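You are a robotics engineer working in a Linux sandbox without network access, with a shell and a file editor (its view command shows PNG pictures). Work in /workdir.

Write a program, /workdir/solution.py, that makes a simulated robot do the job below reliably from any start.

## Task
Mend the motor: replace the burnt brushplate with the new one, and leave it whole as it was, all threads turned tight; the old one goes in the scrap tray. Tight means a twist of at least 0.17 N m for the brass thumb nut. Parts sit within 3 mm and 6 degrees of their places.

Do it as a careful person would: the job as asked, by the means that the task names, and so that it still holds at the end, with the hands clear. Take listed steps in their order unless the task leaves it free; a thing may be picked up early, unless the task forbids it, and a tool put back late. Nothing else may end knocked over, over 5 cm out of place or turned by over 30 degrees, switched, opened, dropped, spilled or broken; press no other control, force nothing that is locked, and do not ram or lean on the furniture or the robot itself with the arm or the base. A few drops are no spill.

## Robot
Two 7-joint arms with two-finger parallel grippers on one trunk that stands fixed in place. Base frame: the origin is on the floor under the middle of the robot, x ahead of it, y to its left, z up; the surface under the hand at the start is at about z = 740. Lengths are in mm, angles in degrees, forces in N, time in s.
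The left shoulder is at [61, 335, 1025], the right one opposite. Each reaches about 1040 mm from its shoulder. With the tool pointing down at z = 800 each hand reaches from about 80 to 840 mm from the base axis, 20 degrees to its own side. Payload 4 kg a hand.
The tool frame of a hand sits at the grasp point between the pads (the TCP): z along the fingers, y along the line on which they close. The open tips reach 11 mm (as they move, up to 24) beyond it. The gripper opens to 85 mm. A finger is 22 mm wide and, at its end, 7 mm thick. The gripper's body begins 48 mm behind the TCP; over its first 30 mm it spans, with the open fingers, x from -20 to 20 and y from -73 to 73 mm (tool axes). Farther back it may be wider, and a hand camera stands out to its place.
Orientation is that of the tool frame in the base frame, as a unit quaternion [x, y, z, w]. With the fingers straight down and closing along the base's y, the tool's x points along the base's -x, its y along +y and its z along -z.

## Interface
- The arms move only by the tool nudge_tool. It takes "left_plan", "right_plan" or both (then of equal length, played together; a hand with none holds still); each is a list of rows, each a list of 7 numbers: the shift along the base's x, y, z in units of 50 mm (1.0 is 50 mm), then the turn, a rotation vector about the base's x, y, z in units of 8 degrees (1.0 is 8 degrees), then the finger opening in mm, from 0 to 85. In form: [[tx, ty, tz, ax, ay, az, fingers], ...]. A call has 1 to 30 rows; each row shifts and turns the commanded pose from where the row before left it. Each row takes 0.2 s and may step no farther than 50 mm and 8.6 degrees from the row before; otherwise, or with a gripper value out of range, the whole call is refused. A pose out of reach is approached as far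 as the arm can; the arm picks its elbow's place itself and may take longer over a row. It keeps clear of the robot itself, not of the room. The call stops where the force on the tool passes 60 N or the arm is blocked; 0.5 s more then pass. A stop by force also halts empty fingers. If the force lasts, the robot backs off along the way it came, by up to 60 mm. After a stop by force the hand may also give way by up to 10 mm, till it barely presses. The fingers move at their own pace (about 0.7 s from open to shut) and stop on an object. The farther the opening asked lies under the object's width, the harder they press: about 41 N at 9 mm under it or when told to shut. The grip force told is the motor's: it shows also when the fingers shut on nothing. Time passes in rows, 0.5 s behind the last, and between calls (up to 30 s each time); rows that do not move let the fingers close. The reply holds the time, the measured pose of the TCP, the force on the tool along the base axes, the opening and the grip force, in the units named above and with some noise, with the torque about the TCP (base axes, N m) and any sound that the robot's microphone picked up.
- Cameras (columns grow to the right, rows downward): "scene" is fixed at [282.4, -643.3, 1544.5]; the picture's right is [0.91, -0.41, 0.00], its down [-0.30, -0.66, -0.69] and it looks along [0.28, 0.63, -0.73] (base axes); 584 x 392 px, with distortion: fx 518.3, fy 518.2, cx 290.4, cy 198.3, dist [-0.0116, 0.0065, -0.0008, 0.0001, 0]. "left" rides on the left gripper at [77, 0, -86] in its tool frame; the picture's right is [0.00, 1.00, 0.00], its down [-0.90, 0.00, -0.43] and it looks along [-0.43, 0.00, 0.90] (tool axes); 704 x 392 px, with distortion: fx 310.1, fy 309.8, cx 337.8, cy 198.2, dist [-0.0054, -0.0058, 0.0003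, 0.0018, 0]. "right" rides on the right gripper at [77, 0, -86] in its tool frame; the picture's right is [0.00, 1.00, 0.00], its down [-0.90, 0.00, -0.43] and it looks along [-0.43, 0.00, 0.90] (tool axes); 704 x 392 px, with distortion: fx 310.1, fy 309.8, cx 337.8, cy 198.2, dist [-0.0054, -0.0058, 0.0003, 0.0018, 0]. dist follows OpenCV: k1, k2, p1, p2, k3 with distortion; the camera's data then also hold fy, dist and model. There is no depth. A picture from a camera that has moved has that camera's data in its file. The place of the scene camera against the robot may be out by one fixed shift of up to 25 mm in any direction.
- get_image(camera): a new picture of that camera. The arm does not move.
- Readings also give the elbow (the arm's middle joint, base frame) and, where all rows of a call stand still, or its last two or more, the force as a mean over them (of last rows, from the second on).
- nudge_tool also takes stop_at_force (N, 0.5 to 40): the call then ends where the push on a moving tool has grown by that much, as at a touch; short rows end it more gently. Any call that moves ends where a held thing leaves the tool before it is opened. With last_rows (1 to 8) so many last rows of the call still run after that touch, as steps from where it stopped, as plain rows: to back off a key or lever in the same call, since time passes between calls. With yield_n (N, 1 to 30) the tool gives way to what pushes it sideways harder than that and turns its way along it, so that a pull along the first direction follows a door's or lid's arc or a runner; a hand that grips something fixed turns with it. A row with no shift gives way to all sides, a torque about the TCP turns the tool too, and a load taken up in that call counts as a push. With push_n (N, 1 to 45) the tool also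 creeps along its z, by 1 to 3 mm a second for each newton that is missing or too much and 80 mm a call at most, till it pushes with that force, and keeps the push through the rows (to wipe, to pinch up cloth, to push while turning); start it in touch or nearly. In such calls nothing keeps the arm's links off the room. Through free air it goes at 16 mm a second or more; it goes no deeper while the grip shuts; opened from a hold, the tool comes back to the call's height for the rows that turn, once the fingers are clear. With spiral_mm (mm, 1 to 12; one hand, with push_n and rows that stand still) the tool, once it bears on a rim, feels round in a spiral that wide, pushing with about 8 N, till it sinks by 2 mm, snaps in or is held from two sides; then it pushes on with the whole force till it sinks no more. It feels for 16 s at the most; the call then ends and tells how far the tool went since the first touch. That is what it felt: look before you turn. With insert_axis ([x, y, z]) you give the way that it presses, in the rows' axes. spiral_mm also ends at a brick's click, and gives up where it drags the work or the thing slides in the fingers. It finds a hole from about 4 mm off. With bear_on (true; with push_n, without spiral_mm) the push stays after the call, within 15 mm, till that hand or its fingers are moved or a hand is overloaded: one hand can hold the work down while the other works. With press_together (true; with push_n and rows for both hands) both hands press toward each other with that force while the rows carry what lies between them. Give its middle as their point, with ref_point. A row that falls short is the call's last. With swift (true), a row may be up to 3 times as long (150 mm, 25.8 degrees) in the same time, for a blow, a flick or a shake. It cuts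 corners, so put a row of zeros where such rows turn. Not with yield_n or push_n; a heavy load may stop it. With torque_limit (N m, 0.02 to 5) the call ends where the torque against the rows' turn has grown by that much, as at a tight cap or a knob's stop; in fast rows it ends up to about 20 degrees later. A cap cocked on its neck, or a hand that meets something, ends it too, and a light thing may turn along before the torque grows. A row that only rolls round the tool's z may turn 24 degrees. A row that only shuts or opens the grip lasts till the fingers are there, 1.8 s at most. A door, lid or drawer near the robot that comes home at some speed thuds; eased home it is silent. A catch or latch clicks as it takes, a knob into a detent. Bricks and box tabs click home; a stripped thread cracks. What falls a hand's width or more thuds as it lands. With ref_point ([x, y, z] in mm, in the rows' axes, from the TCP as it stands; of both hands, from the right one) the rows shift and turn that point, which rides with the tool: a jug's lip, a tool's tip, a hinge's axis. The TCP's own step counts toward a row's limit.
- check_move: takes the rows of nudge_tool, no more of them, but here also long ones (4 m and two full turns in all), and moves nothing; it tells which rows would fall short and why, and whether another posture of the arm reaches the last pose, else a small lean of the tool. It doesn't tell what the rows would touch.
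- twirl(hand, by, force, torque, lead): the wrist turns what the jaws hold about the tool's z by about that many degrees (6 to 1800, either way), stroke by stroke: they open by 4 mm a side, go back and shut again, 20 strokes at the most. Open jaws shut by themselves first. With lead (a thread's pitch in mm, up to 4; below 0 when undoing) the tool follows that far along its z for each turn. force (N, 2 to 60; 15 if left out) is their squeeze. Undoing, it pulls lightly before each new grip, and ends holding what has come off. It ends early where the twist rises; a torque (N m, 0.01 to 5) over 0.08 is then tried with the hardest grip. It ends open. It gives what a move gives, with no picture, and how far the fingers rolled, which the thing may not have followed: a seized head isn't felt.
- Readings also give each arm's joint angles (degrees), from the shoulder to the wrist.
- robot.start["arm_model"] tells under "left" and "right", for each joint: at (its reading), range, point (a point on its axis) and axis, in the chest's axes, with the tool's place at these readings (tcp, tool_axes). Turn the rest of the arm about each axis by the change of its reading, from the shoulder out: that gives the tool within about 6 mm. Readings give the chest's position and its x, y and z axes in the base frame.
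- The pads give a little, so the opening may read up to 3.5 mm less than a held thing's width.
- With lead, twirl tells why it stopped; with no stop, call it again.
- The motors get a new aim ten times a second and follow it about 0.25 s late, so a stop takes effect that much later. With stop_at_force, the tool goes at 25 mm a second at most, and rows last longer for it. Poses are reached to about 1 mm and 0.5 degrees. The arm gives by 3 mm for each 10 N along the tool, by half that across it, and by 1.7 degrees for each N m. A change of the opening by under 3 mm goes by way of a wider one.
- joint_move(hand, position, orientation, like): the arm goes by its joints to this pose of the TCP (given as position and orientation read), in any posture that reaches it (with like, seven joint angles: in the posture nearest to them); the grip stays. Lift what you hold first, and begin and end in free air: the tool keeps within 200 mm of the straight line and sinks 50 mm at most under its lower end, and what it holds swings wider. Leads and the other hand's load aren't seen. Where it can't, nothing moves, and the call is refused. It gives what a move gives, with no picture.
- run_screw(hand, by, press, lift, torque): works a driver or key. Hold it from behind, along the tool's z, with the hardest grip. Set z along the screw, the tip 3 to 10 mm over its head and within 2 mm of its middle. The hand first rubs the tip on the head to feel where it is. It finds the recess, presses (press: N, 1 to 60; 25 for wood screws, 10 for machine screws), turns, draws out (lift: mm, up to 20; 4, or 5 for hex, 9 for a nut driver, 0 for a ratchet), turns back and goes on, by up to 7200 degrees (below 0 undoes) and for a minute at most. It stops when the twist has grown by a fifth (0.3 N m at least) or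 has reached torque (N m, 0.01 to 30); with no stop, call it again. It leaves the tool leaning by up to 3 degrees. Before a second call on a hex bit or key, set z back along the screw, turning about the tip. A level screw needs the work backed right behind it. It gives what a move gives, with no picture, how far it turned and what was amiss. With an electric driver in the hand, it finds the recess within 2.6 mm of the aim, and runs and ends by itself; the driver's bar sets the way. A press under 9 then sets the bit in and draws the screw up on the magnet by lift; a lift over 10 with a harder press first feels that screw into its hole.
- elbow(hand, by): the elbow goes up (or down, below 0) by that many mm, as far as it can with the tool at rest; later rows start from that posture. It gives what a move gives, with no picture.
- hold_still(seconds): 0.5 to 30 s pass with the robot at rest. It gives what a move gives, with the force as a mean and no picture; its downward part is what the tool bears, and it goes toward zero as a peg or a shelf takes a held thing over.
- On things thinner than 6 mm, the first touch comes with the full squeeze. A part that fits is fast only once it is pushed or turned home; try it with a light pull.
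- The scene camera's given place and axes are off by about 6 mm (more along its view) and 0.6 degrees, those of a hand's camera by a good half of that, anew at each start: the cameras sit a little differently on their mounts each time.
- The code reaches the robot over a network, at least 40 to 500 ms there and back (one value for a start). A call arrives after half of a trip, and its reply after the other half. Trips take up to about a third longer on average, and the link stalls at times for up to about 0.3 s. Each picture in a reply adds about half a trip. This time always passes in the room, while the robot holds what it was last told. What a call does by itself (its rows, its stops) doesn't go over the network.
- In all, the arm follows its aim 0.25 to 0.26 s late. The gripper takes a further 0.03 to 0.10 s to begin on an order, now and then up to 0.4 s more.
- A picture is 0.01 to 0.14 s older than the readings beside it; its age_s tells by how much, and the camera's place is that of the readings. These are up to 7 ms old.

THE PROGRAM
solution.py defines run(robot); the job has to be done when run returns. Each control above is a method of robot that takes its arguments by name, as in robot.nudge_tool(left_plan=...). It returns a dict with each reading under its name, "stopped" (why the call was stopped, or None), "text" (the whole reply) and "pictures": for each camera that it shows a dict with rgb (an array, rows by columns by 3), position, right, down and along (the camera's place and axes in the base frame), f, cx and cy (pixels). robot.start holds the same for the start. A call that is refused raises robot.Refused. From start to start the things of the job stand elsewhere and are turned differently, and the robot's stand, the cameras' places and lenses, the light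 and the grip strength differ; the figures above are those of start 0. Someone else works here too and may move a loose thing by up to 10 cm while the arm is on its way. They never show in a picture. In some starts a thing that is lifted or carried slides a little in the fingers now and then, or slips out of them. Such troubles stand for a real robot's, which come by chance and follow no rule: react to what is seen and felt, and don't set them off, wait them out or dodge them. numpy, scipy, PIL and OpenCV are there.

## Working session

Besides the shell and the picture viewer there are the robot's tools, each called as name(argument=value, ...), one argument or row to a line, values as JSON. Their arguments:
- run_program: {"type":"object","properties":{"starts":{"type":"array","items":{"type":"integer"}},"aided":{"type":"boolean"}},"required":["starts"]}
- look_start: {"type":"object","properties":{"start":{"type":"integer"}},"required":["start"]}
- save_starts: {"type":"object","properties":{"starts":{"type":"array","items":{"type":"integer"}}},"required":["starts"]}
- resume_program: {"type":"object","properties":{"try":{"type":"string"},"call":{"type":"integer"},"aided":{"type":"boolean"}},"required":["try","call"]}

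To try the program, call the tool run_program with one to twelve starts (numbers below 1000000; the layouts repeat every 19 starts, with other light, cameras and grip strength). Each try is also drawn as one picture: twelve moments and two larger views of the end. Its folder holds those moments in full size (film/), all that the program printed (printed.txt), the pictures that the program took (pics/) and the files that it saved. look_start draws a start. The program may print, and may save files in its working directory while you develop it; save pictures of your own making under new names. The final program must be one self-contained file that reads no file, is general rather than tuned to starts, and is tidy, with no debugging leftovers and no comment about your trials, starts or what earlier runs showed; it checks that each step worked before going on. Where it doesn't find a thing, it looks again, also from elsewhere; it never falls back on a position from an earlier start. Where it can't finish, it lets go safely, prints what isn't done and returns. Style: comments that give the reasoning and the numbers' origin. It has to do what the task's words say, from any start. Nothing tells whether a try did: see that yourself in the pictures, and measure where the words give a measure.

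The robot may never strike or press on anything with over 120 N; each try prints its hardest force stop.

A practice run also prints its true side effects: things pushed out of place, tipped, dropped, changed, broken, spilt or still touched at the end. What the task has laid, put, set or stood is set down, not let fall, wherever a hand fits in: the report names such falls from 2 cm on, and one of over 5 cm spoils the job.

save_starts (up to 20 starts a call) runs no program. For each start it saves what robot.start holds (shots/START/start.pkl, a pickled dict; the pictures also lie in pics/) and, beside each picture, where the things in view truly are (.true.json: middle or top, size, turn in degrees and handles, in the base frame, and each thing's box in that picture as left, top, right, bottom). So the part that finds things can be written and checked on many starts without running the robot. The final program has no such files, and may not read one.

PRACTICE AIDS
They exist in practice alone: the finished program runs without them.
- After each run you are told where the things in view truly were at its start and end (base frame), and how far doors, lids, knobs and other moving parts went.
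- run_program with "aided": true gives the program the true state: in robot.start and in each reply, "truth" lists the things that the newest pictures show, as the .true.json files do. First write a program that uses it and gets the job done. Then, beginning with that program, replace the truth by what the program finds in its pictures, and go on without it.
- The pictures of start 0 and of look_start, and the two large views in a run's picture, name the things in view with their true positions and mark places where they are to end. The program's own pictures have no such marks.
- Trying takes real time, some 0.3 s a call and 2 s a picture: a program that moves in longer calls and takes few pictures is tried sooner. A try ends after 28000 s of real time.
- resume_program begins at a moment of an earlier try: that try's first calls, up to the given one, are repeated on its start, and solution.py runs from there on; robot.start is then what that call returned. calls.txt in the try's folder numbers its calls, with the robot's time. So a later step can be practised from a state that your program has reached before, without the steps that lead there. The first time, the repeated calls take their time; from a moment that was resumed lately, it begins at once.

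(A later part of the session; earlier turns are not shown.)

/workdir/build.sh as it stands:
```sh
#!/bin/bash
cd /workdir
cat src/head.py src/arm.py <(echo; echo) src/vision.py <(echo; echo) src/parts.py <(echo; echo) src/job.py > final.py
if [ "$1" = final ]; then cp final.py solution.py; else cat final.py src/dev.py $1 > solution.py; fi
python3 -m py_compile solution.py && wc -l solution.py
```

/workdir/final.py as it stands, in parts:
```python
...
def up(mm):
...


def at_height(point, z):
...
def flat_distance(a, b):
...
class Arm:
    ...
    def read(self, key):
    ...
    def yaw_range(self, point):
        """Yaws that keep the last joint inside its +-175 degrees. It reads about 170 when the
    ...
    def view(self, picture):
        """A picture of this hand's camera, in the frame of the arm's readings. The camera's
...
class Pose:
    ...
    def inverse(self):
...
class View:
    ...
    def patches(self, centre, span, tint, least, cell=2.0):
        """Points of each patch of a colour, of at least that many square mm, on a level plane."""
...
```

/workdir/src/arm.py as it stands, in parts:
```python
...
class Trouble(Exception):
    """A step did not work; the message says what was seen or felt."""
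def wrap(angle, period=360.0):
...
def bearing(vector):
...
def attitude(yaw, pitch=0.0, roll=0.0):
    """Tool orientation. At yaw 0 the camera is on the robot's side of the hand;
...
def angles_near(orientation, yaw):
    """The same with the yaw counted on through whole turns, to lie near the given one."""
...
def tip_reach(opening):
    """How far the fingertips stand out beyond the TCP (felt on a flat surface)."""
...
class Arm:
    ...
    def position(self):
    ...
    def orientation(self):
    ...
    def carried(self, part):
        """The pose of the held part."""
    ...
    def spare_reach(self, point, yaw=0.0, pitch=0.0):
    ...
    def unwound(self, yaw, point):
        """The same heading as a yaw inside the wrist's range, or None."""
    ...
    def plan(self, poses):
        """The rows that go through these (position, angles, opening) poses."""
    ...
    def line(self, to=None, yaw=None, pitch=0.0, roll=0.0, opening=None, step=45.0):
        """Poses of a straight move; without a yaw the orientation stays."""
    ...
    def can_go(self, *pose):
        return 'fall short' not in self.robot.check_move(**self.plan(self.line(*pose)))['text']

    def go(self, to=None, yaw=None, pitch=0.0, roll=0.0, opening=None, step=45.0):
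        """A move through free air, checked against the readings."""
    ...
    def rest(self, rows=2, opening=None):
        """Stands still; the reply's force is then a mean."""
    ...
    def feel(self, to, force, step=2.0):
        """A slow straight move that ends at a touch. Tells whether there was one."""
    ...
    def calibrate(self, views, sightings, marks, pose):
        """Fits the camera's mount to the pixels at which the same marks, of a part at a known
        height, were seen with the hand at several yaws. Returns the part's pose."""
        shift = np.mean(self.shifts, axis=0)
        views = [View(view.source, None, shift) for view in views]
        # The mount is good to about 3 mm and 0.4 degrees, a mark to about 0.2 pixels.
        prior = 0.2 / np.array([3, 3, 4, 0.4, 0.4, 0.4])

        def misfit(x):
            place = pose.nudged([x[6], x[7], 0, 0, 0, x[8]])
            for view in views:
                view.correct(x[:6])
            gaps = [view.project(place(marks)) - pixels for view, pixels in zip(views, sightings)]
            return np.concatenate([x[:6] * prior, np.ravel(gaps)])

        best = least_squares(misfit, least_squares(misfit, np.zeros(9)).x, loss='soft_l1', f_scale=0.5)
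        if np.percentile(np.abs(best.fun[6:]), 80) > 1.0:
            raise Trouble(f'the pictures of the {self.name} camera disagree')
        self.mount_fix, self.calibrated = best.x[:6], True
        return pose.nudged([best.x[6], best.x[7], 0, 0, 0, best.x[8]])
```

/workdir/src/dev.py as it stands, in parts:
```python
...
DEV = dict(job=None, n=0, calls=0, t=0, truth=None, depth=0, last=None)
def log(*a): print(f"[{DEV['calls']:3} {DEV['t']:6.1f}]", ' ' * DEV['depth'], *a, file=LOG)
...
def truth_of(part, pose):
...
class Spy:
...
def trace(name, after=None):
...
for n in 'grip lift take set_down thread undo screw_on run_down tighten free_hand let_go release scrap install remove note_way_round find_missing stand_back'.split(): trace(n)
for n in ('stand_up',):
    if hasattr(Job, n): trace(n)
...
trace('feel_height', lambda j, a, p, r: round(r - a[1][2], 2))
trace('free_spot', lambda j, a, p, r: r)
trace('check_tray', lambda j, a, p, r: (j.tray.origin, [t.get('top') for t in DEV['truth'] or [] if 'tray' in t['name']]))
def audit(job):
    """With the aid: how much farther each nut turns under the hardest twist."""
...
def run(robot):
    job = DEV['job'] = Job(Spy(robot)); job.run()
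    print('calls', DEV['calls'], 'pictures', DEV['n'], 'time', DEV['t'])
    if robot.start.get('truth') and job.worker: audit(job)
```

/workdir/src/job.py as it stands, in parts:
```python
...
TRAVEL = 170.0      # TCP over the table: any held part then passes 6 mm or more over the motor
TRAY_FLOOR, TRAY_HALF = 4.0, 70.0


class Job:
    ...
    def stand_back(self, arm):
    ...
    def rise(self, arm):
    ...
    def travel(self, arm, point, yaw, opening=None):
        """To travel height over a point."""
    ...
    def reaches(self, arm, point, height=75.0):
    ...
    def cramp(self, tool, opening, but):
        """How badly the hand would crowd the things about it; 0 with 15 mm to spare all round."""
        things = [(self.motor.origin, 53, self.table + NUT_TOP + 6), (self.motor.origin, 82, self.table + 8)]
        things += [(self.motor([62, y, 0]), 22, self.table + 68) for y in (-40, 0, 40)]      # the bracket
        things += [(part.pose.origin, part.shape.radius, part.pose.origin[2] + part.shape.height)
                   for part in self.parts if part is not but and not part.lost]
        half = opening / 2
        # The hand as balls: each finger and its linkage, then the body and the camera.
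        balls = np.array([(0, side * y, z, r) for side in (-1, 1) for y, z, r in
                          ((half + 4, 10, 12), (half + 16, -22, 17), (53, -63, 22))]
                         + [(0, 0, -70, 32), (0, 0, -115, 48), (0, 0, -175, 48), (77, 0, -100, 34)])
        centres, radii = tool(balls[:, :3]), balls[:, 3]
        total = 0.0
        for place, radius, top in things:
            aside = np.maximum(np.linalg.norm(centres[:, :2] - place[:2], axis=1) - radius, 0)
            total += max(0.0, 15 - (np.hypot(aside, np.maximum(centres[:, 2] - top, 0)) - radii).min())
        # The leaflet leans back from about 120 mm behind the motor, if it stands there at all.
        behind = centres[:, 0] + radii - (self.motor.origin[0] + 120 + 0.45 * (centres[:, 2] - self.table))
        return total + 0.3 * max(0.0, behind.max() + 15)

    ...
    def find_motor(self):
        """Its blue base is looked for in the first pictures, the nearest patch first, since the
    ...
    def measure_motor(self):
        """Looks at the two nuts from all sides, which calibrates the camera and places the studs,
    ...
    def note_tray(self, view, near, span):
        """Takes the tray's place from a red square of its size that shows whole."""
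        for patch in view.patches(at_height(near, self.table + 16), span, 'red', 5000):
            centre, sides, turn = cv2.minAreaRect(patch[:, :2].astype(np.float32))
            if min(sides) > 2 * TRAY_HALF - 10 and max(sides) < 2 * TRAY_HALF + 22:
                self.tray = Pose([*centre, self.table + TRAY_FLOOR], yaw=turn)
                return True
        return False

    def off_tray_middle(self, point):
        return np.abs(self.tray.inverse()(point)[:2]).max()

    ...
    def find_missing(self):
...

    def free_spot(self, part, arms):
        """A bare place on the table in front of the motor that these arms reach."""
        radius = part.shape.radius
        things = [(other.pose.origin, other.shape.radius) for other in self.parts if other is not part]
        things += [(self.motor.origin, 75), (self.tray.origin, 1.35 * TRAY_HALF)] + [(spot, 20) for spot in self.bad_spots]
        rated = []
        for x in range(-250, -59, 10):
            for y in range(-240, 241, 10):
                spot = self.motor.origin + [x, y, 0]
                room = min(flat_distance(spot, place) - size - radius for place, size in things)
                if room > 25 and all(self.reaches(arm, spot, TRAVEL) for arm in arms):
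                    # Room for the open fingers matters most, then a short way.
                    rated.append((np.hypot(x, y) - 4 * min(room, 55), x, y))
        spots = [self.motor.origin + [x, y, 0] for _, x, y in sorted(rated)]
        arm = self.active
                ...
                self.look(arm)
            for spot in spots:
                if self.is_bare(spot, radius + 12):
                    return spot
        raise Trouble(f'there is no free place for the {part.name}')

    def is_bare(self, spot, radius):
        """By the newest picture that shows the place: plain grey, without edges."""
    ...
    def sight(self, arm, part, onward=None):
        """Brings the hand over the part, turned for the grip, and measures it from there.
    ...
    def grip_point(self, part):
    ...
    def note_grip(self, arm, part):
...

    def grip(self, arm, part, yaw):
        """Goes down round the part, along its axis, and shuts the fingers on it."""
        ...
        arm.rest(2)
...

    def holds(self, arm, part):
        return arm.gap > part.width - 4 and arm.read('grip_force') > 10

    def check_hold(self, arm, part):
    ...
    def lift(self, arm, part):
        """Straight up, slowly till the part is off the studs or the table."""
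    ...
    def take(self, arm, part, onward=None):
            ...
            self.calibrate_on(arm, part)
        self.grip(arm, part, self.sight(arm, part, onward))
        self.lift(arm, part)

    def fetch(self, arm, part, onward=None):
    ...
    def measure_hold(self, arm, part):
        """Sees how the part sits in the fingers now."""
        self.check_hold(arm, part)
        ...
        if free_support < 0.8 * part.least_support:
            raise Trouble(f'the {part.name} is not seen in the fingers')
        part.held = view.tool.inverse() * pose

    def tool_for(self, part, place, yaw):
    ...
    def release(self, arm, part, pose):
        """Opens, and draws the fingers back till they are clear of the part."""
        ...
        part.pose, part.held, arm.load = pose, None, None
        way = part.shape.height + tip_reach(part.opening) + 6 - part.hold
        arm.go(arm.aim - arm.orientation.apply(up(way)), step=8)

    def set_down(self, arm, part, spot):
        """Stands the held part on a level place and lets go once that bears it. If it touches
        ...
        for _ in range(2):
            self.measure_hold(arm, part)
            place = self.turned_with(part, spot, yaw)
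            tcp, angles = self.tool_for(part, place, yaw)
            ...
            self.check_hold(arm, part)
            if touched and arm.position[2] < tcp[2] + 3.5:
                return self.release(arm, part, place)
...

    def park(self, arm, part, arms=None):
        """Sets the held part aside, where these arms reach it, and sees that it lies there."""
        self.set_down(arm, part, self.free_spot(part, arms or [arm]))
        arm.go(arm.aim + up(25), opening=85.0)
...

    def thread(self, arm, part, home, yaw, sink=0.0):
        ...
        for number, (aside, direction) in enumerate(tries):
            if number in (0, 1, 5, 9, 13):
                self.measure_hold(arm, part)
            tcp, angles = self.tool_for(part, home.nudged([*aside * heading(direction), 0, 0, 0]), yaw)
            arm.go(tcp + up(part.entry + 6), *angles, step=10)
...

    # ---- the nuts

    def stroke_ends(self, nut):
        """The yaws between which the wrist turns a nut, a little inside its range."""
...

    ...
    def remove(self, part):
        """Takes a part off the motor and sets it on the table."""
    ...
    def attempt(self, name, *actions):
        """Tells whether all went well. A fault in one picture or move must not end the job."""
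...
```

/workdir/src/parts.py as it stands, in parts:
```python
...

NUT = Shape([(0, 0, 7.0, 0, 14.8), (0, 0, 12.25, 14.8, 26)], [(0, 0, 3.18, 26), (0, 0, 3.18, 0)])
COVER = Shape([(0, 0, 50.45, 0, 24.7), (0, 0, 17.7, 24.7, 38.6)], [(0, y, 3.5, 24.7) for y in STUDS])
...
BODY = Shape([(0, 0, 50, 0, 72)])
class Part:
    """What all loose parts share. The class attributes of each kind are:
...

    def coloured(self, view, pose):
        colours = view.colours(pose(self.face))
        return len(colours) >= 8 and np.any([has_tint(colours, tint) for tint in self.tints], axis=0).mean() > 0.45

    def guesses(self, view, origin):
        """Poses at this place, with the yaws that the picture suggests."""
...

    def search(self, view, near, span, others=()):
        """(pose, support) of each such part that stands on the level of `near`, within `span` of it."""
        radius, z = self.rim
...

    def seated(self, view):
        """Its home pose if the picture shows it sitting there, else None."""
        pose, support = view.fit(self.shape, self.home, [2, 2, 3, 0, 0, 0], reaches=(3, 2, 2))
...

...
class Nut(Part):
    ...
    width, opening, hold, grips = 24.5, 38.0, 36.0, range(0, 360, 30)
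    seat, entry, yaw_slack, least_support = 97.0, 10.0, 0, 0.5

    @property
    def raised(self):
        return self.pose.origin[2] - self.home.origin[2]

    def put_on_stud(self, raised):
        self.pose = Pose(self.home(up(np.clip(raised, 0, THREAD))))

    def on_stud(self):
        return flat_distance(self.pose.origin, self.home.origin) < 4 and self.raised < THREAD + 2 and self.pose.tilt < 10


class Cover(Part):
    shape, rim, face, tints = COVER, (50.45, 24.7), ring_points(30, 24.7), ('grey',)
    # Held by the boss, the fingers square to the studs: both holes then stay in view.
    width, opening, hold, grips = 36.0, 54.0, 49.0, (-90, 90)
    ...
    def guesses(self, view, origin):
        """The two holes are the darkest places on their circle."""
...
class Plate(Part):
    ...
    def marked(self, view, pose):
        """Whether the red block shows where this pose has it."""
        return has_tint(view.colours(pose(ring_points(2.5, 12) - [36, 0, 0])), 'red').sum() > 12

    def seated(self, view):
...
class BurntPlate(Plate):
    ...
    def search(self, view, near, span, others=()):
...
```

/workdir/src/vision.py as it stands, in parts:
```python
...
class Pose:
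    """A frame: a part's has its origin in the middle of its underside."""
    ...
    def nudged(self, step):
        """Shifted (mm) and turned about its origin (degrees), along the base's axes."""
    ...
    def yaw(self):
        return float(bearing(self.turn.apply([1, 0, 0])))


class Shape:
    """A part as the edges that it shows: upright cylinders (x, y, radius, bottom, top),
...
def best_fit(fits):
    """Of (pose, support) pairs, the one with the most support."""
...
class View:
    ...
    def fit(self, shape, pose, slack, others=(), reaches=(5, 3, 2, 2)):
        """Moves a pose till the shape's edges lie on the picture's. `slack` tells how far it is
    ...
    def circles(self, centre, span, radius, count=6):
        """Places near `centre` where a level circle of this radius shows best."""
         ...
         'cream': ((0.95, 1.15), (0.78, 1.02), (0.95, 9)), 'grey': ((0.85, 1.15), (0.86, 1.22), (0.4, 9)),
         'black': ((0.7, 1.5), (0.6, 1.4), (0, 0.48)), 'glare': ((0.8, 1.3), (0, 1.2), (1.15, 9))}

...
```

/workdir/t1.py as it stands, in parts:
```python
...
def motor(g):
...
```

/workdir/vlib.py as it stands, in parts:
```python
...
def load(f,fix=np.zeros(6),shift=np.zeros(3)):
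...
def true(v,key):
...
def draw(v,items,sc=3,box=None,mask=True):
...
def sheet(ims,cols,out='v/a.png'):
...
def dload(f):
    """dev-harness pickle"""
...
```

```bash
cd /workdir && cp -r src src_017 && python3 - <<'E'
import re
p=open('src/parts.py').read()
p=p.replace("NUT = Shape([(0, 0, 7.0, 0, 14.8), (0, 0, 12.25, 14.8, 26)], [(0, 0, 3.18, 26), (0, 0, 3.18, 0)])",
"NUT = Shape([(0, 0, 7.0, 1.2, 15), (0, 0, 12.2, 15, 26)], [(0, 0, 3.18, 26), (0, 0, 3.18, 0)])")
p=p.replace("- [36, 0, 0])), 'red').sum() > 12","- [36, 0, 0])), 'pink').sum() > 12")
open('src/parts.py','w').write(p)
v=open('src/vision.py').read()
print(v[v.index('TINTS'):])
v=v.replace("""'black': ((0.7, 1.5), (0.6, 1.4), (0, 0.48)), 'glare': ((0.8, 1.3), (0, 1.2), (1.15, 9))}""",
"""'black': ((0.7, 1.5), (0.6, 1.4), (0, 0.48)), 'glare': ((0.8, 1.3), (0, 1.2), (1.15, 9)),
         'pink': ((1.45, 99), (0.76, 1.6), (0.15, 9))}""")
open('src/vision.py','w').write(v)
E
cat > t23.py <<'E'
# errors of Part.search variants on recorded pictures
from vlib import *
import glob,collections,time
KEY={'nut':(13,Nut),'cover':(19.5,Cover),'disc':(5,Disc),'new':(7.5,Plate),'burnt':(7.5,BurntPlate)}
def variant(self,view,near,span,others,zs,pen=0.01):
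    radius,z=self.rim; finds=[]
    for centre in view.circles(near+up(z),span,radius):
        if not self.coloured(view,Pose(centre-up(z))): continue
        pose,s=best_fit(view.fit(self.shape,g,[3,3,zs,0,0,self.yaw_slack],others) for g in self.guesses(view,centre-up(z)))
        sunk=near[2]-pose.origin[2]; ray=pose(up(z))-view.eye
        finds.append((pose.nudged([*(ray*sunk/ray[2]),0,0,0]),s,sunk))
    return max(finds,key=lambda f:f[1],default=None)
R=collections.defaultdict(list)
fs=[f for f in sorted(glob.glob('runs/017*/p*.pkl')) if re.search('sight|calibrate_on|park|scrap',f)]
for f in fs:
    v=dload(f); cal=bool(np.any(v.o['fix']))
    for key,(h,K) in KEY.items():
        for t in true(v,key):
            c=np.array(t['centre']); 
            if t['tilt']>3 or c[2]-h>746 or flat_distance(c,v.state[v.cam+'_position'])>40: continue
            near=at_height(c,v.table+(4 if c[2]-h>742 else 0))
            part=K('x',Pose(near,yaw=t['yaw']+90),None)
            row=[]
            for zs in (0,2,4):
                r=variant(part,v,near,25,[(BODY,v.motor)],zs)
                row+= [np.nan]*3 if r is None else [flat_distance(r[0].origin,c),r[1],r[2]]
            R[key,cal].append(row)
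for k,rows in sorted(R.items()):
    a=np.array(rows); print(k,len(a),'missing',np.isnan(a[:,0]).sum())
    for i,zs in enumerate((0,2,4)):
        b=a[:,3*i:3*i+3]
        print('   zs',zs,'err med/90/max',np.nanpercentile(b[:,0],[50,90,100]),'support min/10/med',np.nanpercentile(b[:,1],[0,10,50]),'sunk',np.nanpercentile(b[:,2],[0,50,100]))
E
time python3 t23.py
```

```text
TINTS = {'red': ((2.1, 99), (0.55, 1.6), (0.15, 9)), 'orange': ((1.42, 2.1), (0, 0.82), (0.2, 9)),
         'brass': ((1.02, 1.47), (0, 0.66), (0.12, 9)), 'blue': ((0, 0.82), (1.14, 9), (0.12, 9)),
         'cream': ((0.95, 1.15), (0.78, 1.02), (0.95, 9)), 'grey': ((0.85, 1.15), (0.86, 1.22), (0.4, 9)),
         'black': ((0.7, 1.5), (0.6, 1.4), (0, 0.48)), 'glare': ((0.8, 1.3), (0, 1.2), (1.15, 9))}


def has_tint(colour, tint):
    green = np.maximum(colour[..., 1], 1e-3)
    measures = colour[..., 0] / green, colour[..., 2] / green, colour.mean(-1)
    return np.all([(low <= m) & (m <= high) for m, (low, high) in zip(measures, TINTS[tint])], axis=0)

('burnt', False) 48 missing 0
   zs 0 err med/90/max [4.76 4.94 5.26] support min/10/med [0.29 0.31 0.88] sunk [0. 0. 0.]
   zs 2 err med/90/max [3.83 4.71 5.1 ] support min/10/med [0.85 0.87 0.89] sunk [-9.9  -2.09  0.5 ]
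   zs 4 err med/90/max [3.81 4.71 5.09] support min/10/med [0.85 0.87 0.89] sunk [-10.19  -2.16   0.51]
('burnt', True) 12 missing 0
   zs 0 err med/90/max [0.64 0.86 0.87] support min/10/med [0.81 0.82 0.88] sunk [0. 0. 0.]
   zs 2 err med/90/max [0.63 0.82 0.84] support min/10/med [0.8  0.81 0.88] sunk [-0.97 -0.61 -0.26]
   zs 4 err med/90/max [0.63 0.82 0.85] support min/10/med [0.8  0.81 0.88] sunk [-1.01 -0.62 -0.26]
('cover', True) 21 missing 0
   zs 0 err med/90/max [0.56 0.81 1.1 ] support min/10/med [0.79 0.8  0.85] sunk [0. 0. 0.]
   zs 2 err med/90/max [0.54 0.84 1.16] support min/10/med [0.81 0.83 0.87] sunk [0.33 0.65 0.83]
   zs 4 err med/90/max [0.54 0.84 1.16] support min/10/med [0.81 0.83 0.87] sunk [0.34 0.65 0.83]
('disc', True) 21 missing 0
   zs 0 err med/90/max [0.44 0.72 0.87] support min/10/med [0.89 0.91 0.93] sunk [0. 0. 0.]
   zs 2 err med/90/max [0.46 0.77 0.92] support min/10/med [0.96 0.96 0.97] sunk [0.99 1.38 1.8 ]
   zs 4 err med/90/max [0.46 0.77 0.92] support min/10/med [0.96 0.96 0.97] sunk [1.   1.41 1.84]
('new', False) 6 missing 0
   zs 0 err med/90/max [1.89 2.96 3.48] support min/10/med [0.38 0.44 0.68] sunk [0. 0. 0.]
   zs 2 err med/90/max [1.71 3.11 3.65] support min/10/med [0.81 0.83 0.87] sunk [-1.49  2.42  6.76]
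   zs 4 err med/90/max [1.71 3.11 3.65] support min/10/med [0.82 0.83 0.87] sunk [-1.6   2.49  7.  ]
('new', True) 13 missing 0
   zs 0 err med/90/max [0.77 0.99 1.04] support min/10/med [0.75 0.78 0.85] sunk [0. 0. 0.]
   zs 2 err med/90/max [0.73 1.07 1.09] support min/10/med [0.8  0.85 0.88] sunk [-0.8  -0.44  1.29]
   zs 4 err med/90/max [0.73 1.07 1.1 ] support min/10/med [0.8  0.85 0.88] sunk [-0.81 -0.44  1.27]
('nut', True) 41 missing 0
   zs 0 err med/90/max [0.43 0.67 1.13] support min/10/med [0.9  0.91 0.94] sunk [0. 0. 0.]
   zs 2 err med/90/max [0.43 0.67 1.14] support min/10/med [0.9  0.91 0.94] sunk [-0.87 -0.3   0.21]
   zs 4 err med/90/max [0.44 0.67 1.14] support min/10/med [0.9  0.91 0.94] sunk [-0.99 -0.34  0.25]
real	1m23.597s
user	1m22.323s
sys	0m0.979s
```

```bash
cd /workdir && cat > t24.py <<'E'
from vlib import *
import glob
rows=[]
for f in sorted(glob.glob('runs/017*/p*.pkl')):
    v=dload(f); t=true(v,'tray')
    if not t: continue
    c=np.array(t[0]['centre'])
    for patch in v.patches(at_height(c,756),200,'red',5000):
        centre,sides,turn=cv2.minAreaRect(patch[:,:2].astype(np.float32))
        rows.append((f[5:],np.hypot(*(centre-c[:2])),min(sides),max(sides),flat_distance(v.eye,c),v.eye[2]-740))
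pickle.dump(rows,open('v/tray.pkl','wb'))
for r in rows:
    if re.search('check_tray|scrap|lookouts',r[0]): print(r[0],np.round(r[1:],1))
a=np.array([r[1:] for r in rows])
for lo in (130,134,136,138,140):
    k=(a[:,1]>lo)&(a[:,2]<162); print(lo,k.sum(),np.percentile(a[k,0],[50,90,99,100]))
    k&=a[:,3]<300; print('  near',k.sum(),np.percentile(a[k,0],[50,90,99,100]))
E
python3 t24.py
```

```text
017_start20/p155_check_tray.pkl [  2.2 142.  148.  213.2 284.4]
017_start20/p165_scrap.pkl [  1.4 142.  142.   77.9 256.7]
017_start21/p054_lookouts.pkl [  2.2 148.  154.  361.  324.4]
017_start21/p170_lookouts.pkl [  0.  140.  156.  295.7 324.4]
017_start21/p181_lookouts.pkl [  0.7 141.3 154.1 294.4 326. ]
017_start21/p192_lookouts.pkl [  1.  140.  154.  295.2 323.3]
017_start21/p203_lookouts.pkl [  0.5 141.6 154.2 296.3 320.3]
017_start21/p214_lookouts.pkl [  1.  140.  154.  296.3 321.3]
017_start21/p225_lookouts.pkl [  0.7 141.4 154.4 293.7 323.8]
017_start21/p236_lookouts.pkl [  1.  140.  154.  294.7 323.4]
017_start22/p154_check_tray.pkl [  2.9 143.6 151.3 197.8 279.5]
017_start22/p164_scrap.pkl [  3.4 143.4 143.7  72.1 249.4]
017_start22/p298_lookouts.pkl [  3.8 143.1 156.  305.9 314.7]
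017_start23/p175_lookouts.pkl [  2.9 142.2 156.8 320.8 318.7]
017_start23/p186_lookouts.pkl [  3.3 142.  156.7 320.8 318.9]
017_start23/p197_lookouts.pkl [  3.1 142.  156.7 319.3 318.8]
017_start23/p208_lookouts.pkl [  3.1 142.  156.6 322.2 318.2]
017_start23/p219_lookouts.pkl [  2.9 141.7 156.6 320.2 320.4]
017_start23/p230_lookouts.pkl [  3.  141.9 156.9 322.5 317.5]
017_start23/p241_lookouts.pkl [  2.8 141.8 156.7 319.6 316.9]
017_start24/p154_check_tray.pkl [  2.5 143.9 150.8 201.8 282.7]
017_start24/p164_scrap.pkl [  2.2 143.4 143.9  74.3 252.9]
017_start25/p154_check_tray.pkl [  2.8 143.4 149.6 197.1 283.2]
017_start25/p164_scrap.pkl [  2.4 143.4 143.6  67.9 253.4]
017_start25/p302_lookouts.pkl [  8.  140.3 143.2 297.8 319.6]
017_start26/p154_check_tray.pkl [  3.2 142.  150.  212.7 291.3]
017_start26/p164_scrap.pkl [  2.  143.  143.7  73.1 259.1]
017_start27/p153_check_tray.pkl [  3.2 144.5 148.6 203.9 288.7]
017_start27/p163_scrap.pkl [  2.5 143.1 143.6  70.8 260.5]
017_start28/p176_lookouts.pkl [  1.4 142.1 155.7 295.4 317.2]
017_start28/p187_lookouts.pkl [  1.4 141.9 155.3 293.5 318.5]
017_start28/p198_lookouts.pkl [  1.5 141.9 155.3 294.5 318.7]
017_start28/p209_lookouts.pkl [  1.7 142.1 155.7 294.9 317.8]
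017_start28/p220_lookouts.pkl [  1.6 141.6 155.7 293.8 318.4]
017_start28/p231_lookouts.pkl [  1.2 141.6 155.7 294.8 317.8]
017_start28/p242_lookouts.pkl [  1.4 142.1 155.7 295.2 317.5]
017_start29/p150_lookouts.pkl [  2.  145.3 147.4 227.9 321.3]
017_start29/p157_lookouts.pkl [  1.9 145.3 147.9 227.1 321. ]
017_start29/p164_lookouts.pkl [  2.2 145.1 147.8 226.9 321.6]
017_start29/p177_check_tray.pkl [  2.5 143.1 150.2 200.3 286.1]
017_start29/p187_scrap.pkl [  1.9 142.7 143.5  72.1 256.8]
017_start30/p154_check_tray.pkl [  3.  142.9 150.7 209.2 290.2]
017_start30/p164_scrap.pkl [  2.5 143.4 143.4  77.8 260.9]
017_start31/p156_check_tray.pkl [  2.1 144.9 148.6 203.3 284.3]
017_start31/p166_scrap.pkl [  2.5 143.4 143.5  70.9 253.9]
130 158 [ 2.94  7.29 17.72 30.87]
  near 137 [2.66 6.25 9.31 9.49]
134 153 [ 2.88  6.18  9.4  10.52]
  near 136 [2.62 6.14 9.31 9.49]
136 153 [ 2.88  6.18  9.4  10.52]
  near 136 [2.62 6.14 9.31 9.49]
138 151 [ 2.84  6.    9.4  10.52]
  near 135 [2.57 6.03 9.31 9.49]
140 142 [ 2.93  6.07  9.41 10.52]
  near 126 [2.78 6.14 9.31 9.49]
```

```bash
cd /workdir && python3 - <<'E'
def sub(path,old,new,count=1):
    s=open(path).read()
    assert s.count(old)>=1,(path,old)
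    assert count!=1 or s.count(old)==1,(path,old,s.count(old))
    open(path,'w').write(s.replace(old,new))

# vision
sub('src/vision.py',"""        return float(bearing(self.turn.apply([1, 0, 0])))
""","""        return float(wrap(bearing(self.turn.apply([0, 1, 0])) - 90))
""")

# parts
s=open('src/parts.py').read()
a=s.index("    def search(self, view, near, span, others=()):\n        \"\"\"(pose, support)")
b=s.index("    def seated(self, view):\n        \"\"\"Its home")
s=s[:a]+'''    def candidates(self, view, near, span):
        """For each place that looks like such a part, the poses that it may have there."""
        radius, z = self.rim
        origins = [centre - up(z) for centre in view.circles(near + up(z), span, radius)]
        return [self.guesses(view, origin) for origin in origins if self.coloured(view, Pose(origin))]

    def settle(self, view, guess, others):
        """Fits a guess that rests on its level. A camera may be off by 10 mm along its view, so
        the height is left free, and then put right along the line of sight."""
        pose, support = view.fit(self.shape, guess, [3, 3, 2, 0, 0, 10 if guess.tilt else self.yaw_slack], others)
        sunk, ray = guess.origin[2] - pose.origin[2], pose(up(self.rim[1])) - view.eye
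        return pose.nudged([*ray * sunk / ray[2], 0, 0, 0]), support - 0.01 * abs(sunk)

    def search(self, view, near, span, others=()):
        """(pose, support) of each such part that rests on the level of `near`, within `span` of it."""
        finds = []
        for guesses in self.candidates(view, near, span):
            level = best_fit(self.settle(view, guess, others) for guess in guesses)
            # It may lean on something, but only a clearly better fit tells so.
            leaning = view.fit(self.shape, level[0], [3, 3, 3, 8, 8, self.yaw_slack], others, (7, 5, 3, 2, 2))
            leans = abs(leaning[0].tilt - level[0].tilt) > 4 and leaning[1] > level[1] + 0.1
            finds.append(leaning if leans else level)
        return [found for found in finds if found[1] >= self.least_support]

'''+s[b:]
s=s.replace('''    seat, entry, yaw_slack, least_support = 97.0, 10.0, 0, 0.5

''','''    seat, entry, yaw_slack, least_support = 97.0, 10.0, 0, 0.5
    head = up(20.5)     # the middle of its knurled head
    # How it can come to rest after a fall, as tilt and height of its origin: on the edges of
    # both shank and head, on the head's side, or upside down.
    fallen = ((70.5, 6.6), (90.0, 12.2), (180.0, 26.0))

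    def candidates(self, view, near, span):
        groups = super().candidates(view, near, span)
        for patch in view.patches(near + up(12), span + 20, 'brass', 120):
            if np.ptp(patch, axis=0).max() < 60:
                turns = [(Rotation.from_euler('ZY', [yaw, tilt], degrees=True), z) for tilt, z in self.fallen
                         for yaw in (range(0, 360, 20) if tilt < 180 else [0])]
                groups.append([Pose(at_height(patch.mean(0) - turn.apply(up(16)), near[2] + z), turn) for turn, z in turns])
        return groups

''')
open('src/parts.py','w').write(s)

# job
sub('src/job.py',"if min(sides) > 2 * TRAY_HALF - 10 and","if min(sides) > 2 * TRAY_HALF - 3 and")
sub('src/arm.py',"prior = 0.2 / np.array([3, 3, 4, 0.4, 0.4, 0.4])","prior = 0.2 / np.array([3, 3, 5, 0.4, 0.4, 0.4])")
E
cat > t25.py <<'E'
from vlib import *
import glob,time
fixes=pickle.load(open('fixes.pkl','rb'))
vs=[dload(f) for f in sorted(glob.glob('runs/017_start22/p29[48]_*.pkl')+glob.glob('runs/017_start22/p301_*.pkl'))]
for f in sorted(glob.glob('runs/01[12]_start0/lying*.pkl')):
    v=load(f,*fixes[0]); v.table=740; vs.append(v)
ims=[]
for v in vs:
    for t in true(v,'nut'):
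        c=np.array(t['centre'])
        if c[2]>800 or t['tilt']<10: continue
        n=Nut('n',Pose(at_height(c,v.table)))
        t0=time.time(); finds=n.search(v,at_height(c,v.table)+[8,-9,0],25); t0=time.time()-t0
        finds.sort(key=lambda f:-f[1])
        print(v.name,t['centre'],t['tilt'],t['yaw'],'|',[(p(up(13))-c,round(p.tilt),round(p.yaw),round(s,2)) for p,s in finds],round(t0,1))
        if finds: ims.append(draw(v,[(NUT,finds[0][0])],sc=3,box=260))
sheet(ims,5)
E
python3 t25.py
```

```text
runs/017_start22/p294_sight.pkl [504.0, -18.0, 753.0] 180 -1.0 | [(array([-0.51,  0.25,  0.  ]), 180, 0, np.float64(0.65))] 0.7
runs/017_start22/p298_lookouts.pkl [504.0, -18.0, 753.0] 180 -1.0 | [(array([-0.31,  0.38,  0.  ]), 180, 0, np.float64(0.8)), (array([-5.88, -0.88,  0.43]), 21, 1, 0.75)] 0.6
runs/017_start22/p301_sight.pkl [504.0, -18.0, 753.0] 180 -1.0 | [(array([-0.22,  0.03,  0.  ]), 180, 0, np.float64(0.76)), (array([-1.89,  0.64, -6.78]), 20, -1, 0.64)] 0.6
runs/011_start0/lying0.pkl [485.0, -19.0, 751.0] 70 48.0 | [(array([-1.05, -0.78, -0.06]), 70, 131, np.float64(0.69))] 0.7
runs/011_start0/lying1.pkl [485.0, -19.0, 751.0] 70 48.0 | [(array([-1.03, -0.83, -0.06]), 70, 131, np.float64(0.7))] 0.6
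runs/012_start0/lying0.pkl [485.0, -19.0, 751.0] 70 48.0 | [(array([-0.03, -0.13, -0.06]), 71, 133, np.float64(0.89))] 0.5
runs/012_start0/lying1.pkl [485.0, -19.0, 751.0] 70 48.0 | [(array([ 0.33,  0.97, -0.06]), 70, 139, np.float64(0.93))] 0.6
runs/012_start0/lying2.pkl [485.0, -21.0, 751.0] 70 51.0 | [(array([ 0.09,  0.21, -0.06]), 71, 141, np.float64(0.98))] 0.5
runs/012_start0/lying3.pkl [470.0, -18.0, 763.0] 10 65.0 | [(array([  0.8 ,   1.98, -10.  ]), 0, 0, np.float64(0.66))] 0.6
```

View /workdir/v/a.png

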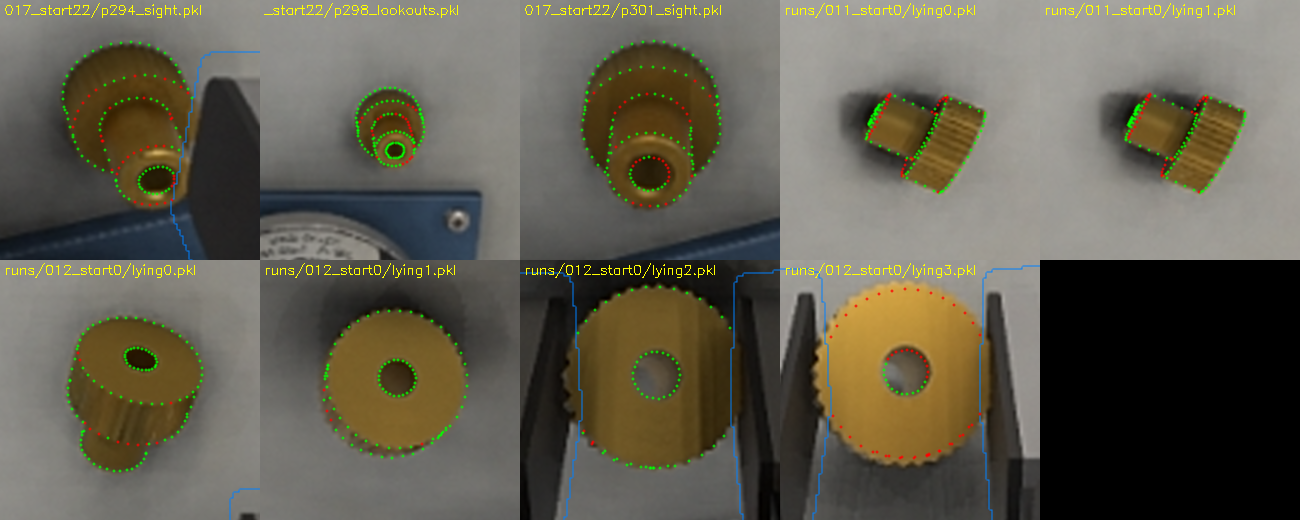

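```bash
cd /workdir && cat > ed.py <<'E'
def sub(path,old,new,count=1):
    s=open(path).read()
    assert s.count(old)>=1,(path,old)
    assert count!=1 or s.count(old)==1,(path,old,s.count(old))
    open(path,'w').write(s.replace(old,new))
def between(path,first,last,new):
    s=open(path).read()
    assert s.count(first)==1,(first,s.count(first))
    a=s.index(first); b=s.index(last,a)
    open(path,'w').write(s[:a]+new+s[b:])
E
python3 - <<'E'
from ed import *
between('src/parts.py',"            leaning = view.fit(self.shape, level[0]","        return [found for found in finds if found[1] >= self.least_support]",
'''            pose, support = view.fit(self.shape, level[0], [3, 3, 3, 8, 8, self.yaw_slack], others, (7, 5, 3, 2, 2))
            leans = abs(pose.tilt - level[0].tilt) > 4 and support - 0.1 > level[1]
            finds.append((pose, support - 0.1) if leans else level)
''')

sub('src/arm.py',"""        return 'fall short' not in self.robot.check_move(**self.plan(self.line(*pose)))['text']
""","""        return 'fall short' not in self.robot.check_move(**self.plan(self.line(*pose)[::-3][::-1]))['text']
""")

J='src/job.py'
sub(J,"+ [(0, 0, -70, 32), (0, 0, -115, 48), (0, 0, -175, 48), (77, 0, -100, 34)])",
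      "+ [(0, 0, -70, 32), (0, 0, -115, 48), (0, 0, -175, 48), (0, 0, -240, 55), (77, 0, -100, 34)])")
between(J,"    def free_spot(self, part, arms):","        radius = part.shape.radius\n        things",
'''    def free_spots(self, part, arms):
        """Bare places on the table in front of the motor that these arms reach, the best first."""
''')
sub(J,"""            for spot in spots:
                if self.is_bare(spot, radius + 12):
                    return spot
""","""            yield from (spot for spot in spots if self.is_bare(spot, radius + 12))
""")
sub(J,"self.set_down(arm, part, self.free_spot(part, arms or [arm]))","self.set_down(arm, part, next(self.free_spots(part, arms or [arm])))")

between(J,"    def grip(self, arm, part, yaw):","    def holds(self",
'''    def close_on(self, arm, part, tcp, angles):
        """Goes down round the part, along the fingers, and shuts them on it."""
        arm.go(tcp - attitude(*angles).apply(up(part.clearance)), *angles, part.opening, step=20)
        arm.rest(2)
        if arm.feel(tcp, 6.0, step=4.0):
            if arm.position[2] > tcp[2] + 4:
                raise Trouble(f'the fingers met something on the way down to the {part.name}')
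            arm.go(arm.aim + up(2))
        arm.rest(1, opening=0.0)
        arm.rest(2)
        self.note_grip(arm, part)

    def grip(self, arm, part, yaw):
        """The usual grip: from above, the fingers along the part's axis."""
        lean = Rotation.from_rotvec(np.cross(up(1), part.pose.axis))
        self.close_on(arm, part, self.grip_point(part), angles_near(lean * attitude(yaw), yaw))

''')
sub(J,"""        way = part.shape.height + tip_reach(part.opening) + 6 - part.hold
        arm.go(arm.aim - arm.orientation.apply(up(way)), step=8)
""","""        arm.go(arm.aim - arm.orientation.apply(up(part.clearance)), step=8)
""")
sub('src/parts.py',"""    def coloured(self, view, pose):
""","""    @property
    def clearance(self):
        \"\"\"How far the open hand draws back from the grip to be 6 mm clear of it.\"\"\"
        return self.shape.height + tip_reach(self.opening) + 6 - self.hold

    def coloured(self, view, pose):
""")
sub(J,"""        self.grip(arm, part, self.sight(arm, part, onward))
        self.lift(arm, part)
""","""        for _ in range(6):
            yaw = self.sight(arm, part, onward)
            if part.pose.tilt < 35:
                self.grip(arm, part, yaw)
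                return self.lift(arm, part)
            self.take_fallen(arm, part)
            self.turn_up(arm, part)
        raise Trouble(f'the {part.name} does not stay upright')
""")
sub(J,'''        """Sees how the part sits in the fingers now."""''','''        """Sees how the part sits in the fingers now. Tells whether it could."""''')
sub(J,"""            raise Trouble(f'the {part.name} is not seen in the fingers')
        part.held = view.tool.inverse() * pose
""","""            return False
        part.held = view.tool.inverse() * pose
        return True
""")
sub(J,"""            self.measure_hold(arm, part)
            place = self.turned_with""","""            seen = self.measure_hold(arm, part)
            place = self.turned_with""")
sub(J,"if touched and arm.position[2] < tcp[2] + 3.5:","if touched and (arm.position[2] < tcp[2] + 3.5 or not seen):")
sub(J,"""            if number in (0, 1, 5, 9, 13):
                self.measure_hold(arm, part)
""","""            if number in (0, 1, 5, 9, 13) and not self.measure_hold(arm, part):
                raise Trouble(f'the {part.name} is not seen in the fingers')
""")
sub(J,"""    # ---- the nuts

""",'''    # ---- a nut that has fallen over
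    # The hand cannot lie flat on the table. So it takes the nut leaning 30 degrees to its
    # camera's side and sets it down leaning up to 55 degrees the other way; the camera and the
    # gripper's body then each stay some 25 mm over the table.

    def round_head(self, head, yaw, pitch):
        """The TCP with the fingertips up to 10 mm past the middle of a nut's head; the corner
        of a tip, 11 mm from its middle, has to stay 2 mm over the table."""
        room = head[2] - self.table - 2 - 11 * abs(np.sin(np.radians(pitch)))
        depth = min(10.0, room / np.cos(np.radians(pitch)))
        return head - attitude(yaw, pitch).apply(up(tip_reach(Nut.width) - depth))

    def can_lean(self, arm, nut, tcp, yaw, pitch):
        """Whether the hand has room and reach for this pose; if it may, it goes over the place."""
        if self.cramp(Pose(tcp, attitude(yaw, pitch)), nut.opening, nut) > 8 or arm.spare_reach(tcp, yaw, pitch) < 0:
            return False
        self.travel(arm, tcp, yaw)
        return arm.can_go(tcp, yaw, pitch)

    def take_fallen(self, arm, nut):
        """Takes the nut by its head, leaning towards that as far as there is room; failing all
        leans, upright. An upside-down nut's head lies too low for more than 20 degrees."""
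        head = nut.pose(nut.head)
        if nut.pose.tilt > 135:
            yaws = sorted(arm.yaw + np.arange(-180, 180, 30), key=lambda yaw: abs(yaw - arm.yaw))
            leans = [(yaw, pitch) for pitch in (20, 0) for yaw in yaws]
        else:
            yaws = bearing(nut.pose.axis) + np.array([180, 0])
            leans = [(yaws[0], 30), (yaws[0], 15), (yaws[0], 0), (yaws[1], 0)]
        leans = [(arm.unwound(yaw, head), pitch) for yaw, pitch in leans if arm.unwound(yaw, head) is not None]
        lean = next((lean for lean in leans if self.can_lean(arm, nut, self.round_head(head, *lean), *lean)), None) \\
            or min((lean for lean in leans if lean[1] == 0), key=lambda lean: self.cramp(
                Pose(self.round_head(head, *lean), attitude(*lean)), nut.opening, nut))
        tcp = self.round_head(head, *lean)
        self.travel(arm, tcp, lean[0])
        arm.go(tcp + up(70), *lean, opening=nut.opening, step=30)
        self.close_on(arm, nut, tcp, (*lean, 0.0))
        self.lift(arm, nut)

    def turn_up(self, arm, nut):
        """Sets the held nut down in the open: upright if the hand can lean far enough (it stands
        from 8 degrees off), else on its side, to be taken again."""
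        axis = nut.held.axis
        upright = -(np.degrees(np.arctan2(axis[0], -axis[2])) + 135) % 360 - 225    # the pitch for that
        pitch = max(-55.0, upright) if -63 < upright < 30 or upright < -125 else 0.0
        for spot in self.free_spots(nut, [arm]):
            # The hand leans out to its arm's own side, where the wrist bends most freely.
            for yaw in bearing(spot - arm.shoulder) + arm.side * np.array([105, 135, 75, 165]):
                tcp = spot + up(nut.head[2]) - attitude(yaw, pitch).apply(nut.held(nut.head))
                if self.can_lean(arm, nut, tcp, yaw, pitch):
                    arm.go(tcp + up(70), yaw, pitch, step=30)
                    arm.go(tcp + up(14), step=20)
                    arm.feel(tcp - up(14), 2.5, step=1.0)
                    self.check_hold(arm, nut)
                    self.release(arm, nut, arm.carried(nut))
                    return self.rise(arm)

    # ---- the nuts

''')
sub('src/dev.py',"for n in ('stand_up',):","for n in ('take_fallen','turn_up'):")
sub('src/dev.py',"trace('free_spot', lambda j, a, p, r: r)\n","trace('can_lean', lambda j, a, p, r: (a[2:], r))\n")
sub('src/dev.py',"""    if robot.start.get('truth') and job.worker: audit(job)""","""    if robot.start.get('truth') and job.worker:
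        try: audit(job)
        except Exception as e: print('audit failed', e)""")
E
python3 - <<'E'
exec(open('/workdir/vlib.py').read().replace("open('src/","open('/workdir/src/"))
for yaw,pitch,tilt,h in ((10,30,70.5,190),(10,30,90,190),(10,0,70.5,10),(10,0,90,10),(10,20,180,0),(10,0,180,0),(10,15,90,190),(10,0,0,0)):
    nut=Pose([0,0,0],Rotation.from_euler('ZY',[h,tilt],degrees=True)); held=Pose([0,0,0],attitude(yaw,pitch)).inverse()*nut
    axis=held.axis
    upright=-(np.degrees(np.arctan2(axis[0], -axis[2])) + 135) % 360 - 225
    print(pitch,tilt,h,'->',round(upright,1),round((Pose([0,0,0],attitude(50,upright))*held).tilt,1))
E
```

```text
30 70.5 190 -> -40.5 0.0
30 90 190 -> -60.0 0.0
0 70.5 10 -> 70.5 0.0
0 90 10 -> 90.0 0.0
20 180 0 -> -160.0 0.0
0 180 0 -> -180.0 0.0
15 90 190 -> -75.0 0.0
0 0 0 -> 0.0 0.0
```

```bash
cd /workdir && python3 - <<'E'
from ed import *
J='src/job.py'
sub(J,"upright = -(np.degrees(np.arctan2(axis[0], -axis[2])) + 135) % 360 - 225    # the pitch for that","upright = wrap(45 - np.degrees(np.arctan2(axis[0], -axis[2]))) - 45     # the pitch that stands it up")
sub(J,"            if part.pose.tilt < 35:\n","            if part.pose.tilt < FALLEN or not isinstance(part, Nut):\n")
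sub(J,"TRAY_FLOOR, TRAY_HALF = 4.0, 70.0\n","TRAY_FLOOR, TRAY_HALF = 4.0, 70.0\nFALLEN = 35.0       # a nut tilted by more has tipped over: it does so from 19 degrees on\n")
sub(J,"""            self.lift(arm, part)
            self.park(arm, part)
""","""            self.lift(arm, part)
            (self.turn_up if part.held.tilt < 180 - FALLEN else self.park)(arm, part)
""")
E
cat > src/exp3.py <<'E'


def run(robot):
    job = DEV['job'] = Job(Spy(robot))
    rng = np.random.default_rng(int(np.asarray(robot.start['pictures']['scene']['rgb']).sum()))
    job.find_motor(); job.measure_motor(); job.find_missing()
    arm, nut = job.worker, job.nuts[0]
    def tries(name, f):
        if not (job.attempt(name, f) or any(job.attempt(name, job.free_hand, job.find_missing, f) for _ in range(3))): raise Trouble('gave up')
    tries('remove', lambda: job.remove(nut))
    def put(pitch, yaw=None, spot=None):
        spot = next(job.free_spots(nut, [arm])) if spot is None else spot
        yaw = bearing(spot - arm.shoulder) + arm.side * 105 if yaw is None else yaw
        tcp = spot + up(20.5) - attitude(yaw, pitch).apply(nut.held(nut.head))
        job.travel(arm, tcp, yaw); arm.go(tcp + up(70), yaw, pitch); arm.go(tcp + up(14)); arm.feel(tcp - up(16), 2.5, step=1.0)
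        job.release(arm, nut, arm.carried(nut)); job.rise(arm); nut.lost = True; job.find_missing(); job.sight(arm, nut)
    def pick(pitch, turn):
        head = nut.pose(nut.head); yaw = arm.unwound(bearing(nut.pose.axis) + turn, head)
        if yaw is None: yaw = arm.unwound(bearing(nut.pose.axis) + turn + 180, head); pitch = 0
        tcp = job.round_head(head, yaw, pitch); job.travel(arm, tcp, yaw); arm.go(tcp + up(70), yaw, pitch, opening=38.0); job.close_on(arm, nut, tcp, (yaw, pitch, 0)); job.lift(arm, nut)
    kinds = list(rng.permutation([70, 90, 180]))
    for kind in kinds[:2]:
        log('==== topple', kind)
        job.take(arm, nut); put(-50)
        if kind == 180:
            pick(30, 0); put(-55)
        else:
            pick(0, 0)
            while True:
                spot = job.motor.origin + [rng.uniform(-220, -40), rng.uniform(-150, 150), 0]
                if flat_distance(spot, job.motor.origin) > 105 and job.reaches(arm, spot, TRAVEL) and flat_distance(spot, job.new.pose.origin) > 80 and flat_distance(spot, job.tray.origin) > 120: break
            put(-22 if kind == 90 else 0, rng.uniform(*arm.yaw_range(spot)), spot)
        log('==== recover'); t0 = DEV['t']
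        print('fallen', round(nut.pose.tilt), 'heading', round(bearing(nut.pose.axis)), 'at', nut.pose.origin - job.motor.origin, arm.name)
        tries('take', lambda: job.take(arm, nut)); job.park(arm, nut)
        print('recovered in', round(DEV['t'] - t0), truth_of(nut, nut.pose))
    job.stand_back(arm)
E
./build.sh src/exp3.py
```

```text
1595 solution.py
```

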